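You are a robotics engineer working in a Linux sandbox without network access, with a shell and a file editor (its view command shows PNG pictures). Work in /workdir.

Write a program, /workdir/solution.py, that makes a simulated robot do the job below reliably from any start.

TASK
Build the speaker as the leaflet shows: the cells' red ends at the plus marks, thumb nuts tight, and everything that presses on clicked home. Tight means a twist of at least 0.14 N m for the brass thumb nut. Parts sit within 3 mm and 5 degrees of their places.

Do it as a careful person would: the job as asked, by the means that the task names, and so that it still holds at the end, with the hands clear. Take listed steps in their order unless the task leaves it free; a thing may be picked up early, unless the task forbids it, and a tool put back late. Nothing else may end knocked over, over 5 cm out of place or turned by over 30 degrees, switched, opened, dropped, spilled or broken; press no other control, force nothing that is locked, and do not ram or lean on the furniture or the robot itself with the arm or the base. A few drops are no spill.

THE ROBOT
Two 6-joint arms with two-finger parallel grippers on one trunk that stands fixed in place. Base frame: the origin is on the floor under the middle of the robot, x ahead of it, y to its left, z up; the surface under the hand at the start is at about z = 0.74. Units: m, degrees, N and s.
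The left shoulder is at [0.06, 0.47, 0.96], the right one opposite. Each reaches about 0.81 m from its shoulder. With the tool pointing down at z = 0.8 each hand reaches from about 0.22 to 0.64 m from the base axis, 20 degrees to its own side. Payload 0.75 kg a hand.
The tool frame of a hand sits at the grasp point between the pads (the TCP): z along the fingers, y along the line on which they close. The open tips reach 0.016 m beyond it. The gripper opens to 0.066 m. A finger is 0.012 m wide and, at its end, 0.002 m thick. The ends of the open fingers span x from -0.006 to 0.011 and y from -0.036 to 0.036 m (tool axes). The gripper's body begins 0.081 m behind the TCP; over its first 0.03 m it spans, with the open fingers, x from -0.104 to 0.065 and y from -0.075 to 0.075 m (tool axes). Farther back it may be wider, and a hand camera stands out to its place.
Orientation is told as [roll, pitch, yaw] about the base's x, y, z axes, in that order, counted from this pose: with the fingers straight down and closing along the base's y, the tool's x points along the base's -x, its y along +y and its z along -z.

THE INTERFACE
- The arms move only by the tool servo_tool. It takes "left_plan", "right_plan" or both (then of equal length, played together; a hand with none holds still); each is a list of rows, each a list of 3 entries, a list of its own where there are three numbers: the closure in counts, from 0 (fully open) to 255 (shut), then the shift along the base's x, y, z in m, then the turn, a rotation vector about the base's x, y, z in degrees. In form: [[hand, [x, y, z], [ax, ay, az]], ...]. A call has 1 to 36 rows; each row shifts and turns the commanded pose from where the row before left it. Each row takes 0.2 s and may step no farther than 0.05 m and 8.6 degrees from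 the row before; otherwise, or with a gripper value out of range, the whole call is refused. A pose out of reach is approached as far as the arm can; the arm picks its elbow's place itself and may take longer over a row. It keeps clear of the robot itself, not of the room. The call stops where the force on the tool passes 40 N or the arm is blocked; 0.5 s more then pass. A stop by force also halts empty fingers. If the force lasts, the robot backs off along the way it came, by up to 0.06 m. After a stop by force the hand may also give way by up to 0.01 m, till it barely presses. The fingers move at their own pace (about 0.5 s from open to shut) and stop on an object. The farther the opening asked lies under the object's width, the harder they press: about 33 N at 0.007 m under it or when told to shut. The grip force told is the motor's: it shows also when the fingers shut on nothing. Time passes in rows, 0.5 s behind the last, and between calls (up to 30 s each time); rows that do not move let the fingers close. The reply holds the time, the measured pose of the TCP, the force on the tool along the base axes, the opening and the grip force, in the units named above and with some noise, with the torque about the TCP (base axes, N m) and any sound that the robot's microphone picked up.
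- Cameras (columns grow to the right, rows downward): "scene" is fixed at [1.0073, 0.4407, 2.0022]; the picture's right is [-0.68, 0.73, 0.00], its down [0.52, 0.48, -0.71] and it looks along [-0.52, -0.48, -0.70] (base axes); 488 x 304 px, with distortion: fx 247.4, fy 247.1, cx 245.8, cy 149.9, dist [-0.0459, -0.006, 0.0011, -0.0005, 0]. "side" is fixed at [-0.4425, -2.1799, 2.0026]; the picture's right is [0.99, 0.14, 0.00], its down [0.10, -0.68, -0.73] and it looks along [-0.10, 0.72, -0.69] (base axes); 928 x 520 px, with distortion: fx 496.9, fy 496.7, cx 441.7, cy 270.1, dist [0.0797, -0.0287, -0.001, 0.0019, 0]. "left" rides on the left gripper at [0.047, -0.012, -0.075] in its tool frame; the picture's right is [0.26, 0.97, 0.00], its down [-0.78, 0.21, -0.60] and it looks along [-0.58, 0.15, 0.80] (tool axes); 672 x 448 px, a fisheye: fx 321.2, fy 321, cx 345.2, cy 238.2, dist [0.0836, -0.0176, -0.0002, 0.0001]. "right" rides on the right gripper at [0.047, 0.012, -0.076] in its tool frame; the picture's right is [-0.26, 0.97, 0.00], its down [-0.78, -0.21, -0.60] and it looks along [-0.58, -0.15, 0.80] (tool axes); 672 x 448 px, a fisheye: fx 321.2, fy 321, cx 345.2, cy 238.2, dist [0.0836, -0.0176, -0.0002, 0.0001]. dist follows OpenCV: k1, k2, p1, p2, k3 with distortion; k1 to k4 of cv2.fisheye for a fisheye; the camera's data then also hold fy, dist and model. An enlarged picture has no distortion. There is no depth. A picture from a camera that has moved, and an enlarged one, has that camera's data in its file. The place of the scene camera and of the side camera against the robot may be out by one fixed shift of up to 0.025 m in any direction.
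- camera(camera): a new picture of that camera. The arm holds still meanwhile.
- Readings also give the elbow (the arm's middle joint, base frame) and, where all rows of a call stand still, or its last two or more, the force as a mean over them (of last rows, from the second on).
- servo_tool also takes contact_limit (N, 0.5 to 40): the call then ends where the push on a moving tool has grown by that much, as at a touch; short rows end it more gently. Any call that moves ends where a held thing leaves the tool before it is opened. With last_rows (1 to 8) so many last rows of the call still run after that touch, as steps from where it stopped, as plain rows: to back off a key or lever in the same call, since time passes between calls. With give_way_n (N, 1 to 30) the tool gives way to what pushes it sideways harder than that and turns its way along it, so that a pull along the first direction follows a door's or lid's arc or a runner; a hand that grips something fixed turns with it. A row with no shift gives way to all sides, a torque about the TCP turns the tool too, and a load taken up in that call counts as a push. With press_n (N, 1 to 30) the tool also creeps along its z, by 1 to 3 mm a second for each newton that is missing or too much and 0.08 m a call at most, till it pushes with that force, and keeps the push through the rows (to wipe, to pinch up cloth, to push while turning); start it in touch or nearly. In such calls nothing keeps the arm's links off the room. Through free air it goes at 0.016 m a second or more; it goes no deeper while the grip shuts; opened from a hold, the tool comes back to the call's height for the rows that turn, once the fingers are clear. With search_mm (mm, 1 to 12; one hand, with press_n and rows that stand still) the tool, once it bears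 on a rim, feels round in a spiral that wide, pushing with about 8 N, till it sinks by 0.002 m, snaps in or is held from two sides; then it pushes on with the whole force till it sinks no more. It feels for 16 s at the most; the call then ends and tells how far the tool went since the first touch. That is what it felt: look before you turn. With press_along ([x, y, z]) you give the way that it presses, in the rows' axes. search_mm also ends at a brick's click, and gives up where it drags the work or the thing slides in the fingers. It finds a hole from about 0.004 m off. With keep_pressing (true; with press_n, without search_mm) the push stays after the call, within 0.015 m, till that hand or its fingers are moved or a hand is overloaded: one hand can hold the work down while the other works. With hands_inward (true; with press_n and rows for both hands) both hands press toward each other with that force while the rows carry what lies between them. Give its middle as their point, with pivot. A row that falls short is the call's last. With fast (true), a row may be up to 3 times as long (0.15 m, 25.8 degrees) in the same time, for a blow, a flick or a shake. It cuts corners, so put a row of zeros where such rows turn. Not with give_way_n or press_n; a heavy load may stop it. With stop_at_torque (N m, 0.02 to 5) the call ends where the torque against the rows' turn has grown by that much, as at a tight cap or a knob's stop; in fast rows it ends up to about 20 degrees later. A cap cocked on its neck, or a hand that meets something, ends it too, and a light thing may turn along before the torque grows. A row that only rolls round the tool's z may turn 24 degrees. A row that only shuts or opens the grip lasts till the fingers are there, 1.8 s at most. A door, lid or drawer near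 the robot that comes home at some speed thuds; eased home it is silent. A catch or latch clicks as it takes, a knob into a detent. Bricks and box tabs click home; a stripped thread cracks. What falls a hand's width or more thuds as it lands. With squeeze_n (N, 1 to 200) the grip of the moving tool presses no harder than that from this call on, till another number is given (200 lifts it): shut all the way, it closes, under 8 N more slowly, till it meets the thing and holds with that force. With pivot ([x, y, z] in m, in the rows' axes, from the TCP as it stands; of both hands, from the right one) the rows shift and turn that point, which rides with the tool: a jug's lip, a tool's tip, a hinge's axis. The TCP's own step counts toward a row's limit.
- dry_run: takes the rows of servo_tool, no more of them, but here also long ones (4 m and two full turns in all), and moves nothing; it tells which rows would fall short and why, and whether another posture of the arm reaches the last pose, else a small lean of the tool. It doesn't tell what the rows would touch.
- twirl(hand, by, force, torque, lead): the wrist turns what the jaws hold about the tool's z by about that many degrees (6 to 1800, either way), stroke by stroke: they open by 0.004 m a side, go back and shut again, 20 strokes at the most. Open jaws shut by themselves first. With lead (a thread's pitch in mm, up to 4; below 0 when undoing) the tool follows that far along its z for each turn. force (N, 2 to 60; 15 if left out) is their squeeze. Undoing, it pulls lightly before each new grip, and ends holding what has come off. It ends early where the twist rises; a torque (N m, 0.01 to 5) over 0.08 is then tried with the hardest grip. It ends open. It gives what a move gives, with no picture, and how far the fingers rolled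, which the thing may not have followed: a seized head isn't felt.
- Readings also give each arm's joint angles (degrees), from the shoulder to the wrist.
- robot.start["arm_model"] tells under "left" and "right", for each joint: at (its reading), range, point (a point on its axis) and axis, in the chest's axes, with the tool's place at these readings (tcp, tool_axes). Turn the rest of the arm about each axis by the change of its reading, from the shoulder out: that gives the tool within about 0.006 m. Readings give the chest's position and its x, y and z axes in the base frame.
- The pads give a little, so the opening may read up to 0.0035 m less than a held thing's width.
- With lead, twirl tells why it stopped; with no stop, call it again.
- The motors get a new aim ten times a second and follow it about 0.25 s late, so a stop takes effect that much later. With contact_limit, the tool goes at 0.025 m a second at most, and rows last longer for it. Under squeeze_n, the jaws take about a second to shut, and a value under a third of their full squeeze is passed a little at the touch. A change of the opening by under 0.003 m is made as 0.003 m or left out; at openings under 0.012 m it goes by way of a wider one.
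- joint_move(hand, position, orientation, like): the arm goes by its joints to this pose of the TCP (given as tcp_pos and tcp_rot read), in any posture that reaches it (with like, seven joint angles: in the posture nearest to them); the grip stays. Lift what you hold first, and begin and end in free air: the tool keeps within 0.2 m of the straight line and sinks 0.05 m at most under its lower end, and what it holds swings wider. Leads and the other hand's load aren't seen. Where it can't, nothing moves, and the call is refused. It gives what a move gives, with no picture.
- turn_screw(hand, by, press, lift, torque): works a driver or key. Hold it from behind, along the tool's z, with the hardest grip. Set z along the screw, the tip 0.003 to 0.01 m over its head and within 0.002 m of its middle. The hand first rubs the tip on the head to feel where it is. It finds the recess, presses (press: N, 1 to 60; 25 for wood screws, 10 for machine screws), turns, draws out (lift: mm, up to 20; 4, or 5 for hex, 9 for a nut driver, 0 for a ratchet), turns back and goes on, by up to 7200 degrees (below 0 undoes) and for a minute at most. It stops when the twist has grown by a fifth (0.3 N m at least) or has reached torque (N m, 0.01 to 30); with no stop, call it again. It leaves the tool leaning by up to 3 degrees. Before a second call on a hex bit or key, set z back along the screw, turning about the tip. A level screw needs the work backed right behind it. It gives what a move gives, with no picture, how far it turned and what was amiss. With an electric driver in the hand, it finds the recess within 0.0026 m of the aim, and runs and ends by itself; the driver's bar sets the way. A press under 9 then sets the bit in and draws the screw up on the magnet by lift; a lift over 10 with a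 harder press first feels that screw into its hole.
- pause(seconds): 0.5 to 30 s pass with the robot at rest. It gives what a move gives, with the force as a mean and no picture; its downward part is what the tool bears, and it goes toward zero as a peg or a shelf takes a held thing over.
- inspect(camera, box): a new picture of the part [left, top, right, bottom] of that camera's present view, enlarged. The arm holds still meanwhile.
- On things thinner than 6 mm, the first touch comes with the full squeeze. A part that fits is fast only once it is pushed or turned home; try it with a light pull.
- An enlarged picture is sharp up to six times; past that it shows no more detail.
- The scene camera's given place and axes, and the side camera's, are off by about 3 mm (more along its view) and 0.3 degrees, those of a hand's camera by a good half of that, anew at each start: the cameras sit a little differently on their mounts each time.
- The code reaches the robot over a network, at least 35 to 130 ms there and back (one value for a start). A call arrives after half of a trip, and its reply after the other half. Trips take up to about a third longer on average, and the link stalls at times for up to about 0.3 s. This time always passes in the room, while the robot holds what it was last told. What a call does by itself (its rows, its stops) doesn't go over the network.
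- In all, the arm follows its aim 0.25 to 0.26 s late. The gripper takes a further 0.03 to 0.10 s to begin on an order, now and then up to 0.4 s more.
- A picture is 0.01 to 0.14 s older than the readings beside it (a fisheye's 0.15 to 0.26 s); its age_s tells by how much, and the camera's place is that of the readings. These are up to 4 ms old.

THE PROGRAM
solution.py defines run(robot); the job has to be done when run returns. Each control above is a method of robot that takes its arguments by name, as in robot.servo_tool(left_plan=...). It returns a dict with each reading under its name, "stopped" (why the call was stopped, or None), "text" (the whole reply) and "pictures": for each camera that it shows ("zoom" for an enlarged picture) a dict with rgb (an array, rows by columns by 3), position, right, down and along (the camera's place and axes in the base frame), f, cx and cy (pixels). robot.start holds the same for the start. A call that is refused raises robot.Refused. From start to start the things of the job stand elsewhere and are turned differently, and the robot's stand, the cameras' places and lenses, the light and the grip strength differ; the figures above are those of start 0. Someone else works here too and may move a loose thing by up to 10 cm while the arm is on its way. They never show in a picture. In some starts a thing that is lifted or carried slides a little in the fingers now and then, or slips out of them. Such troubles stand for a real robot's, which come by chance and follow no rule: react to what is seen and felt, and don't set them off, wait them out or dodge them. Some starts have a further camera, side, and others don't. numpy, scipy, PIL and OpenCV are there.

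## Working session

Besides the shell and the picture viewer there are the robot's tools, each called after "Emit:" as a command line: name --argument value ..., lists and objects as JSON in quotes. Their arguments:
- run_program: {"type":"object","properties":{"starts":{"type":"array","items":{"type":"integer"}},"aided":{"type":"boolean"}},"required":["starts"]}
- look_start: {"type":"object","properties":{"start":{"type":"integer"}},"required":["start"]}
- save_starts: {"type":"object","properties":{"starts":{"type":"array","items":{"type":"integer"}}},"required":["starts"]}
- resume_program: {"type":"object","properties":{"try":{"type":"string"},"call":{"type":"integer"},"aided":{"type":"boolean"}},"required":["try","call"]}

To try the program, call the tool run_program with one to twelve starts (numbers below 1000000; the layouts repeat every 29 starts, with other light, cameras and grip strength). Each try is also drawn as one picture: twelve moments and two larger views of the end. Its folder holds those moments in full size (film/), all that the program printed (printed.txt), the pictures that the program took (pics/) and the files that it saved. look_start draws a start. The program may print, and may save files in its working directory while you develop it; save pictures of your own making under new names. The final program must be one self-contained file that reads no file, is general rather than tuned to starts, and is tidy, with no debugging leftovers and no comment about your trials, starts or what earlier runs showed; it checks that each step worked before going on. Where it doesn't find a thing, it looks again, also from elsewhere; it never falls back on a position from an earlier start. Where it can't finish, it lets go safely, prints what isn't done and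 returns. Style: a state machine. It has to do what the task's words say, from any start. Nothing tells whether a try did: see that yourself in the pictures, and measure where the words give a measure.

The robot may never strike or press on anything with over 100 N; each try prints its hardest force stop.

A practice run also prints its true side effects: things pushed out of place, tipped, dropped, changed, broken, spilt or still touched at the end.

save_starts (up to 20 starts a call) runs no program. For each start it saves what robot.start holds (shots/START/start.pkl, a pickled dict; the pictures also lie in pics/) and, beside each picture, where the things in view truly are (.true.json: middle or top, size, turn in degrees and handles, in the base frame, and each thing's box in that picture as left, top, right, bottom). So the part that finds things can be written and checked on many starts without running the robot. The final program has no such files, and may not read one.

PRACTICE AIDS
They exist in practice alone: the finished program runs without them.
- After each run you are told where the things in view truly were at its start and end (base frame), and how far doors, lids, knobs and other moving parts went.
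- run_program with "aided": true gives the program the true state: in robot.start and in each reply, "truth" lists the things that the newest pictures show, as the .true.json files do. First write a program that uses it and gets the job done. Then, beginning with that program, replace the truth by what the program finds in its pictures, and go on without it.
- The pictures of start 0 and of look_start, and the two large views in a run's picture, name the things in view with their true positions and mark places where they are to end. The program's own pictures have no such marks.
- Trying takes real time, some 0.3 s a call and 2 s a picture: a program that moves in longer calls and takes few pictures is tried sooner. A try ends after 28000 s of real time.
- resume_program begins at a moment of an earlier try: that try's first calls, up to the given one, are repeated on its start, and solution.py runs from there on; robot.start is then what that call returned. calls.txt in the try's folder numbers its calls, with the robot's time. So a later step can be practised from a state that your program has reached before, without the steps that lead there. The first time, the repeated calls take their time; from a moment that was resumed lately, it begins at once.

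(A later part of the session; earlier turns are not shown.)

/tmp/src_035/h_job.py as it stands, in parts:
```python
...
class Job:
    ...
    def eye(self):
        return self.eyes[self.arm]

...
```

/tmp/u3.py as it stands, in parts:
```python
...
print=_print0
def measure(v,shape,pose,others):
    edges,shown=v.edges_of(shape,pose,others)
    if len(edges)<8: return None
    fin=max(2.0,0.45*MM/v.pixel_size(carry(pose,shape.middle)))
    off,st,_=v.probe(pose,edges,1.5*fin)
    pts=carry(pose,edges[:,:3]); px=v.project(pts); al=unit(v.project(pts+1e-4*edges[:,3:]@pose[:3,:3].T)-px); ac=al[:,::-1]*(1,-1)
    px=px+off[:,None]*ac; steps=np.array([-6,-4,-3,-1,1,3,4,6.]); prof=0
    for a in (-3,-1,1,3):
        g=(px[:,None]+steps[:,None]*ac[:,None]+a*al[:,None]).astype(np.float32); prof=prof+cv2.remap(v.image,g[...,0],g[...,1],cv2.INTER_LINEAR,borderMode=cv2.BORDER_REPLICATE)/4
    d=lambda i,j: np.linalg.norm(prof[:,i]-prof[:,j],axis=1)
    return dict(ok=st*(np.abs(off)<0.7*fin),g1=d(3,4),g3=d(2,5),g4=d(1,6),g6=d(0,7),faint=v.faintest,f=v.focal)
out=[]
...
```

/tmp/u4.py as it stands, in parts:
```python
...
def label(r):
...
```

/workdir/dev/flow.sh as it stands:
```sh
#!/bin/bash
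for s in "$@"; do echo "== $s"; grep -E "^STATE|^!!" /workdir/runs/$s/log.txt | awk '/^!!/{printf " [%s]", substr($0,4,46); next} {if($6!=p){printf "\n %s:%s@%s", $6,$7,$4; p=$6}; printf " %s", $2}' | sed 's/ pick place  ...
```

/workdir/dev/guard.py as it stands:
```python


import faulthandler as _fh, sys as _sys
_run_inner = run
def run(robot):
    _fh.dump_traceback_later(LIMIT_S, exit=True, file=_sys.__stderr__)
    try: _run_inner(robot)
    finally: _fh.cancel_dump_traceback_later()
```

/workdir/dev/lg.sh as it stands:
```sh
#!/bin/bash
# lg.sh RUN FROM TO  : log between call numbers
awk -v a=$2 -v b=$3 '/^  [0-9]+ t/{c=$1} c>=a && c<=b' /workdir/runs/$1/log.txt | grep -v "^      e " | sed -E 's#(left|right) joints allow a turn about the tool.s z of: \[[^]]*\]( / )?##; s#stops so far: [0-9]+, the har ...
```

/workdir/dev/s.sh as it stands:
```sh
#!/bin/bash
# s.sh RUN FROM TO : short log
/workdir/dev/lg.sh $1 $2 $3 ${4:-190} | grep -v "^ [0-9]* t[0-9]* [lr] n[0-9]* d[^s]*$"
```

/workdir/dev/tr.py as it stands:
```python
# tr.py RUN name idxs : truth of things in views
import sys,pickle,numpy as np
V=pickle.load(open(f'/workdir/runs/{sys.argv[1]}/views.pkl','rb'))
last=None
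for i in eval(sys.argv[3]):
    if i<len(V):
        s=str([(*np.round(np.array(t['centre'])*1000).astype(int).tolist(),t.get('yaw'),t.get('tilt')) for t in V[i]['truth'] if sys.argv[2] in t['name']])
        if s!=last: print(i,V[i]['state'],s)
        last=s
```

```bash
cd /workdir && W=200 dev/flow.sh $(ls runs | grep -E "^03[0-5]_") | grep -E "==|^ 1[4-7]:" | awk '/^==/{r=$2; next} {sub(/\[The speaker.*/,""); if ($0 !~ /^ 17:orange@[0-9]+ pick place insert press check choose $/) print r, $0}' | cut -c1-190
```

```text
031_start7  14:volume@637 pick search choose ok
032_start40  15:green@1105 pick place insert press check push check choose
034_start16  14:volume@838 pick search choose ok
034_start34  14:volume@854 pick place insert press check push check choose
034_start34  15:green@914 pick place [place: the right arm was stopped: TEST DROP] recover search choose pick choose pick set_down choose pick choose pick set_down [set_down: the right arm f
034_start37  14:volume@1081 pick place [place: the right arm was stopped: TEST DROP] recover search choose ok
034_start46  16:white@926 pick search choose pick place insert press check push check choose
034_start59  17:orange@1034 pick place [place: the right arm was stopped: TEST DROP] recover search choose pick place insert press check choose 
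034_start6  14:volume@719 pick place [place: the right arm was stopped: TEST DROP] recover search choose ok
034_start68  14:volume@771 pick place [place: the right arm was stopped: TEST DROP] recover check search choose ok
035_start34  15:green@1045 pick place [place: the right arm was stopped: TEST DROP] recover search choose pick choose pick set_down choose pick choose pick [Not done: green cap, white cap, o
035_start44  14:volume@848 pick place [place: the right arm was stopped: TEST DROP] recover search choose pick place insert [insert: the volume knob does not go in] recover place insert pres
035_start46  14:volume@898 pick search choose pick [pick: the fingers came down on something] recover choose pick [pick: the fingers came down on something] recover choose pick [pick: the fi
035_start46  15:green@1074 pick search choose pick search [Not done: green cap, white cap, orange cap] [calls 1099 pics 199 sim 1656 real 2812]
035_start62  16:white@897 search choose pick place [place: the right arm was stopped: TEST DROP] recover search choose pick [pick: the fingers came down on something] recover choose pick sea
035_start62  17:orange@1027 pick search choose pick choose pick choose [Not done: orange cap] [calls 1058 pics 171 sim 1572 real 2957]
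```

```bash
cd /workdir && sed -i 's/return dict(ok=/return dict(al=al,rel=px-v.project(carry(pose,shape.middle)),ok=/' /tmp/u3.py && (timeout 250 python3 /tmp/u3.py /tmp/c1.pkl 035_start{3,10,34,37,42,44} 034_start{6,16,34,37} & timeout 250 python3 /tmp/u3.py /tmp/c2.pkl 035_start{46,52,59,62,68,77} 034_start{46,59,68}; wait) && cat > /tmp/u5.py <<'E'
exec(open('/tmp/u4.py').read().split('for name,fn')[0])
def crisp(r): return np.mean(r['ok']*np.clip((r['g1']/(r['g6']+1e-6)-.19)/.1,0,1))/max(np.mean(r['ok']),1e-6)
def cross(r):
    w=r['ok']*np.clip((r['g1']/(r['g6']+1e-6)-.19)/.1,0,1); a=r['al']
    from scipy.linalg import eigh
    return eigh((a*w[:,None]).T@a,a.T@a+1e-6*np.eye(2),eigvals_only=True)[0]/max(np.mean(r['ok']),1e-6)
for name,fn in (('old',lambda r:1),('crisp/.85',lambda r:min(1,crisp(r)/.85)),('cross/.75',lambda r:min(1,cross(r)/.75)),('cross/.65',lambda r:min(1,cross(r)/.65))):
    print(name)
    for k in ('KNOB','WHITE_CAP','GREEN_CAP','NUT','TWEETER','DRIVER'):
        s=''
        def lab2(r):
            l=label(r)
            if k=='WHITE_CAP' and l is None and r['state']=='take_stock' and r['score']>0.75 and r['shape'].endswith('.shape') and r['mid'][1]<-0.2: return True
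            return l
        for lab,ly in ((True,0),(True,1),(False,0),(False,1)):
            a=np.array([r['score']*fn(r) for r in R if r['shape'].split('.')[0]==k and lab2(r)==lab and r['score']>0.55 and ('side' in r['shape'])==ly])
            if len(a): s+=' %s%s n%d %s'%('FT'[lab],'sl'[ly],len(a),np.percentile(a,[0,10,50] if lab else [50,90,100]))
        print('  ',k[:5],s)
E
python3 /tmp/u5.py
```

```text
960
1021
old
   KNOB  Ts n45 [0.76 0.82 0.88] Fs n77 [0.6  0.69 0.85] Fl n104 [0.59 0.69 0.85]
   WHITE  Ts n47 [0.61 0.78 0.87] Fs n8 [0.62 0.67 0.74] Fl n28 [0.72 0.83 0.85]
   GREEN  Ts n32 [0.76 0.8  0.89] Tl n3 [0.72 0.77 0.95] Fs n23 [0.66 0.72 0.75] Fl n23 [0.64 0.74 0.79]
   NUT  Ts n289 [0.57 0.89 0.99] Tl n8 [0.94 0.95 0.96] Fs n67 [0.88 1.   1.  ] Fl n59 [0.61 0.7  0.77]
   TWEET  Ts n134 [0.73 0.85 0.95] Tl n17 [0.6  0.64 0.73] Fs n80 [0.61 0.71 0.84] Fl n40 [0.62 0.69 0.75]
   DRIVE  Ts n119 [0.73 0.83 0.94] Tl n2 [0.72 0.73 0.76] Fs n30 [0.61 0.96 0.98] Fl n6 [0.57 0.67 0.69]
crisp/.85
   KNOB  Ts n45 [0.76 0.82 0.88] Fs n77 [0.57 0.66 0.85] Fl n104 [0.58 0.67 0.82]
   WHITE  Ts n47 [0.52 0.78 0.87] Fs n8 [0.19 0.47 0.63] Fl n28 [0.64 0.79 0.8 ]
   GREEN  Ts n32 [0.76 0.79 0.89] Tl n3 [0.29 0.43 0.95] Fs n23 [0.63 0.7  0.74] Fl n23 [0.5  0.56 0.6 ]
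   NUT  Ts n289 [0.3  0.89 0.99] Tl n8 [0.94 0.95 0.96] Fs n67 [0.88 1.   1.  ] Fl n59 [0.57 0.67 0.77]
   TWEET  Ts n134 [0.73 0.85 0.95] Tl n17 [0.6  0.64 0.72] Fs n80 [0.54 0.69 0.83] Fl n40 [0.56 0.6  0.75]
   DRIVE  Ts n119 [0.63 0.72 0.94] Tl n2 [0.72 0.73 0.76] Fs n30 [0.61 0.96 0.98] Fl n6 [0.54 0.56 0.56]
cross/.75
   KNOB  Ts n45 [0.76 0.82 0.88] Fs n77 [0.57 0.64 0.85] Fl n104 [0.34 0.56 0.66]
   WHITE  Ts n47 [0.53 0.78 0.86] Fs n8 [0.16 0.35 0.61] Fl n28 [0.22 0.38 0.47]
   GREEN  Ts n32 [0.74 0.79 0.89] Tl n3 [0.21 0.36 0.95] Fs n23 [0.62 0.7  0.74] Fl n23 [0.48 0.58 0.61]
   NUT  Ts n289 [0.31 0.89 0.99] Tl n8 [0.88 0.93 0.96] Fs n67 [0.88 1.   1.  ] Fl n59 [0.45 0.62 0.72]
   TWEET  Ts n134 [0.72 0.85 0.95] Tl n17 [0.22 0.46 0.68] Fs n80 [0.51 0.7  0.81] Fl n40 [0.2  0.47 0.63]
   DRIVE  Ts n119 [0.62 0.76 0.94] Tl n2 [0.72 0.73 0.76] Fs n30 [0.61 0.96 0.98] Fl n6 [0.14 0.38 0.52]
cross/.65
   KNOB  Ts n45 [0.76 0.82 0.88] Fs n77 [0.58 0.68 0.85] Fl n104 [0.39 0.59 0.71]
   WHITE  Ts n47 [0.61 0.78 0.87] Fs n8 [0.18 0.4  0.7 ] Fl n28 [0.26 0.43 0.55]
   GREEN  Ts n32 [0.76 0.8  0.89] Tl n3 [0.24 0.39 0.95] Fs n23 [0.63 0.7  0.74] Fl n23 [0.56 0.62 0.67]
   NUT  Ts n289 [0.36 0.89 0.99] Tl n8 [0.94 0.95 0.96] Fs n67 [0.88 1.   1.  ] Fl n59 [0.52 0.65 0.76]
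   TWEET  Ts n134 [0.73 0.85 0.95] Tl n17 [0.26 0.5  0.68] Fs n80 [0.57 0.7  0.84] Fl n40 [0.24 0.54 0.73]
   DRIVE  Ts n119 [0.71 0.79 0.94] Tl n2 [0.72 0.73 0.76] Fs n30 [0.61 0.96 0.98] Fl n6 [0.16 0.43 0.6 ]
```

```bash
cd /workdir && W=300 dev/flow.sh 035_start68 035_start37 035_start10 035_start42; grep -n -B14 "shift_shell: the left" runs/035_start68/log.txt | grep -v "      e " | cut -c1-210; dev/s.sh 035_start59 166 200 150 | grep -E "STATE|view|pin|!!|plan"; python3 dev/tr.py 035_start59 cell "range(30,60)"
```

```text
== 035_start68

 -1:None@0 prepare survey take_stock shift_shell [shift_shell: the left arm falls short of a pos] recover shift_shell settle_in choose
 2:amplifier@160 pick place [place: the left arm was stopped: TEST DROP] recover search choose ok
 4:thumb@253 pick place [place: the left arm was stopped: TEST DROP] recover search choose ok
 6:thumb@331 search choose pick set_down choose ok
 7:thumb@395 search choose pick choose pick set_down [set_down: the left arm was stopped: stopped in] recover search choose pick choose pick set_down choose ok
 8:driver@498 pick place [place: the right arm was stopped: TEST DROP] recover search choose pick search choose ok
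 9:driver@572 search choose ok
 12:tweeter@718 pick set_down choose ok
 17:orange@938 pick place insert press check choose [The speaker is built.] [calls 977 pics 163 sim 1323 real 2351]
== 035_start37

 -1:None@0 prepare survey take_stock shift_shell shift_shell settle_in choose
 0:cell@101 pick place [place: the left arm was stopped: TEST DROP] recover search choose pick place [place: the left arm was stopped: stopped in ro] recover search choose ok
 4:thumb@303 pick place [place: the left arm was stopped: TEST DROP] recover search choose pick search choose ok
 5:thumb@362 search choose pick place [place: the left arm was stopped: stopped in ro] recover search choose ok
 6:thumb@415 pick set_down choose ok
 7:thumb@502 search choose pick set_down choose pick place [place: the right arm was stopped: TEST DROP] recover search choose ok
 12:tweeter@773 pick set_down choose ok
 17:orange@1017 pick place insert press check choose [The speaker is built.] [calls 1072 pics 159 sim 1387 real 2430]
== 035_start10

 -1:None@0 prepare survey take_stock shift_shell shift_shell settle_in choose
 1:cell@143 pick place [place: the left arm was stopped: TEST DROP] recover search choose ok
 5:thumb@323 pick place [place: the left arm was stopped: TEST DROP] recover search choose ok
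 6:thumb@374 search choose pick set_down choose ok
 7:thumb@433 search choose pick set_down choose ok
 9:driver@553 pick place [place: the right arm was stopped: TEST DROP] recover search choose ok
 17:orange@935 pick place insert press check choose [The speaker is built.] [calls 986 pics 148 sim 1226 real 2334]
== 035_start42

 -1:None@0 prepare survey take_stock shift_shell shift_shell settle_in choose
 2:amplifier@179 pick place [place: the left arm was stopped: TEST DROP] recover search choose ok
 5:thumb@298 pick place [place: the left arm was stopped: TEST DROP] recover search choose ok
 6:thumb@348 pick set_down choose ok
 7:thumb@407 search choose pick set_down choose ok
 9:driver@512 pick place [place: the right arm was stopped: TEST DROP] recover check search choose ok
 17:orange@859 pick place insert press check choose [The speaker is built.] [calls 897 pics 151 sim 1133 real 1992]
169-  61 t104 servo l n4 d[  0.    3.8 -41. ] -> p[550.1 159.5 809.6] F[ 0.1 -0.7  3.1] T[0.2  0.16 0.02] o20.2 g0 
170-  62 t105 servo l n2 d[2.3 0.4 1.2] -> p[551.  161.  807.2] F[-15.6   8.7   1. ] T[-0.1  -0.26  0.  ] o20.2 g0 
171-  63 t106 servo l n2 d[ 1.5 -4.6  7.4] -> p[552.  159.3 808.5] F[-1.8  2.3 -0.2] T[0.04 0.15 0.  ] o20.2 g0 
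172-  64 t107 servo l n2 d[0.7 1.5 4. ] -> p[551.8 159.4 808.6] F[-3.3  3.7 -2.2] T[-0.18 -0.18 -0.01] o20.2 g0 
173-  65 t108 servo l n2 d[ -3.5   2.2 -19.4] -> p[550.8 159.3 802. ] F[ 1.6 -1.7  2.7] T[ 0.2   0.17 -0.01] o20.2 g0 
174-  66 t109 servo l n2 d[ 1.9 -0.7 -4.5] -> p[551.2 159.6 794.6] F[-14.6   8.8   1.8] T[-0.17 -0.11 -0.02] o20.2 g0 
175-  67 t110 servo l n2 d[-1.8  0.9 -9.2] -> p[550.6 160.2 787.1] F[ 2.9 -2.6  1.7] T[ 0.11  0.26 -0.03] o20.2 g0 
176-  68 t111 servo l n2 d[ 2.2 -1.9  0.3] -> p[551.4 159.5 785.4] F[-6.4  3.2  2.2] T[0.17 0.2  0.01] o20.2 g0 
177-  69 t112 servo l n3 d[0. 0. 0.] -> p[551.7 159.4 785.5] F[-15.3   9.5   1.8] T[-0.28 -0.41 -0.01] o2.5 g33 
178-  70 t120 servo l n33 d[-226.8 -190.7    0.5] -> p[329.6 -28.3 786. ] F[-8.1 15.   0.3] T[-0.43 -0.11  0.03] o2.5 g33 
179-  71 t122 servo l n3 d[0. 0. 0.] -> p[329.6 -28.1 785.6] F[ 5.7 -8.4  0.3] T[0.12 0.15 0.07] o19.6 g0 
180-  72 t123 servo l n5 d[ 2.9 -1.1 54. ] -> p[329.1 -28.2 821. ] F[ 0.8 -2.8 -6.7] T[-0.19 -0.17 -0.03] o19.6 g0 
181-  73 t129 servo l n23 d[ 69.3  44.9 145.7] -> p[400.3  10.1 985.2] F[-10.4  13.2  -3.8] T[-0.24 -0.06 -0.03] o19.6 g0 
182-  74 t130 servo l n5 d[ -2.5   4.2 -21.2] -> p[399.9  15.7 949.7] F[ 13.9 -18.9   1.8] T[0.15 0.21 0.03] o19.6 g0 
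183:!! shift_shell: the left arm falls short of a pose
 view 50 left call 170 (517.8 252.3 811.0 | 0.4 -0.3 24.6)
 pin cell s0.84 a0.84 sh1.00 t0.80 (520.2 262.8 750.7 | 0.1 1.5 85.6) d[-1.09 0.08 -0.19 -1.49 0.06 0.4]
 view 51 left call 173 (519.3 259.8 779.5 | -0.1 -1.4 -95.5)
 pin cell s0.82 a0.82 sh1.00 t0.80 (520.5 263.0 751.8 | 0.1 1.8 85.8) d[-0.34 0.03 0.21 0.23 0.23 1.07]
!! pick: the fingers did not shut on the part
STATE recover call 177 step 1 cell left t300 real431
 view 52 left call 181 (389.3 11.6 964.9 | 6.9 -6.5 -31.6)
 pin shell s0.84 a0.84 sh3.25 t1.00 (385.0 -2.8 738.6 | -0.2 -0.2 -93.1) d[0.04 -0.01 -0.13 -0.08 -0.19 -1.09]
STATE choose call 181 step 1 cell left t308 real442
 plan left lean 0 spot None
STATE pick call 181 step 1 cell left t308 real443
 view 53 left call 185 (516.2 251.9 807.8 | -0.5 -1.6 -123.1)
 pin cell s0.85 a0.85 sh1.00 t0.80 (518.5 262.6 750.6 | 0.0 0.2 85.2) d[1.27 -0.11 -0.39 -1.67 -0.19 -0.14]
 view 54 left call 187 (517.1 259.6 780.1 | -0.2 0.1 44.9)
 pin cell s0.83 a0.83 sh1.00 t0.80 (518.6 263.2 752.7 | -0.2 -2.0 85.5) d[2.15 -0.18 0.22 0.04 0.62 2.14]
!! pick: the fingers did not shut on the part
STATE recover call 191 step 1 cell left t321 real462
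 view 55 left call 195 (388.0 14.5 966.0 | 6.5 -6.1 -29.9)
 pin shell s0.81 a0.81 sh3.25 t1.00 (384.6 -2.9 738.9 | -0.1 -0.1 -93.1) d[0.11 -0.07 -0.02 -0.41 -0.03 -1.12]
STATE choose call 195 step 1 cell left t329 real475
 plan left lean 13 spot (500.0 40.0 749.0 | 0.0 0.0 90.0)
STATE pick call 195 step 1 cell left t329 real477
 view 56 left call 199 (515.8 274.8 805.5 | 12.7 -1.3 83.6)
 pin cell s0.80 a0.80 sh0.84 t0.80 (518.0 262.9 752.3 | -0.1 -1.1 86.2) d[1.32 -0.11 0.94 -0.52 0.35 1.74]
30 settle_in [(519, 253, 753, -95.0, 0), (472, 257, 753, -95.0, 0)]
36 search [(518, 267, 753, -94.0, 0), (499, 218, 757, -43.0, 118)]
47 place [(518, 267, 753, -94.0, 0), (402, -8, 801, -93.0, 118)]
48 place [(518, 267, 753, -94.0, 0), (404, 3, 776, -92.0, 118)]
49 check [(518, 267, 753, -94.0, 0), (403, -2, 760, -94.0, 117)]
52 recover [(517, 267, 753, -95.0, 0), (403, -2, 760, -94.0, 117)]
55 recover [(515, 267, 753, -95.0, 0), (403, -2, 760, -94.0, 117)]
58 set_down [(500, 39, 791, -89.0, 2), (403, -2, 760, -94.0, 117)]
59 pick [(501, 43, 749, -91.0, 0), (403, -2, 760, -94.0, 117)]
```

```bash
cd /workdir; ls; ls src dev; wc -l src/*.py; cat build.sh
```

```text
__pycache__
build.sh
dev
mont.py
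pics
runs
shots
solution.py
src
start0
summ.py
summ.txt
dev:
_inject.py
_patch.py
_res.py
_stop.py
base0.py
cal1.py
cal2.py
cal3.py
chk.py
fing0.py
fing1.py
fit0.py
fit1.py
fit2.py
fit3.py
fit4.py
flow.sh
geo_shell.py
guard.py
harness.py
id1.py
id2.py
ident.py
ident2.py
ins.py
kin0.py
kitp.py
lead0.py
lg.sh
m1.py
meas.py
mkinject.py
plot.py
rect0.py
resume.py
run_collect.py
s.sh
show.py
stuck.py
sub.py
t.py
tn.py
tr.py
tray0.py
vw.py

src:
a_geom.py
b1_shape.py
b2_kit.py
c_arm.py
d_view.py
e_eye.py
f_plan.py
g_bench.py
h_job.py
    82 src/a_geom.py
   121 src/b1_shape.py
   223 src/b2_kit.py
   264 src/c_arm.py
   193 src/d_view.py
   161 src/e_eye.py
   210 src/f_plan.py
   276 src/g_bench.py
   591 src/h_job.py
  2121 total
#!/bin/bash
# build.sh LIMIT_S dev-files...   (LIMIT_S=0: final build, no guard)
cd /workdir; L=$1; shift
cat src/*.py "$@" > solution.py
if [ "$L" != 0 ]; then sed "s/LIMIT_S/$L/" dev/guard.py >> solution.py; fi
grep -n "while " solution.py; python3 -m py_compile solution.py && wc -l solution.py
```

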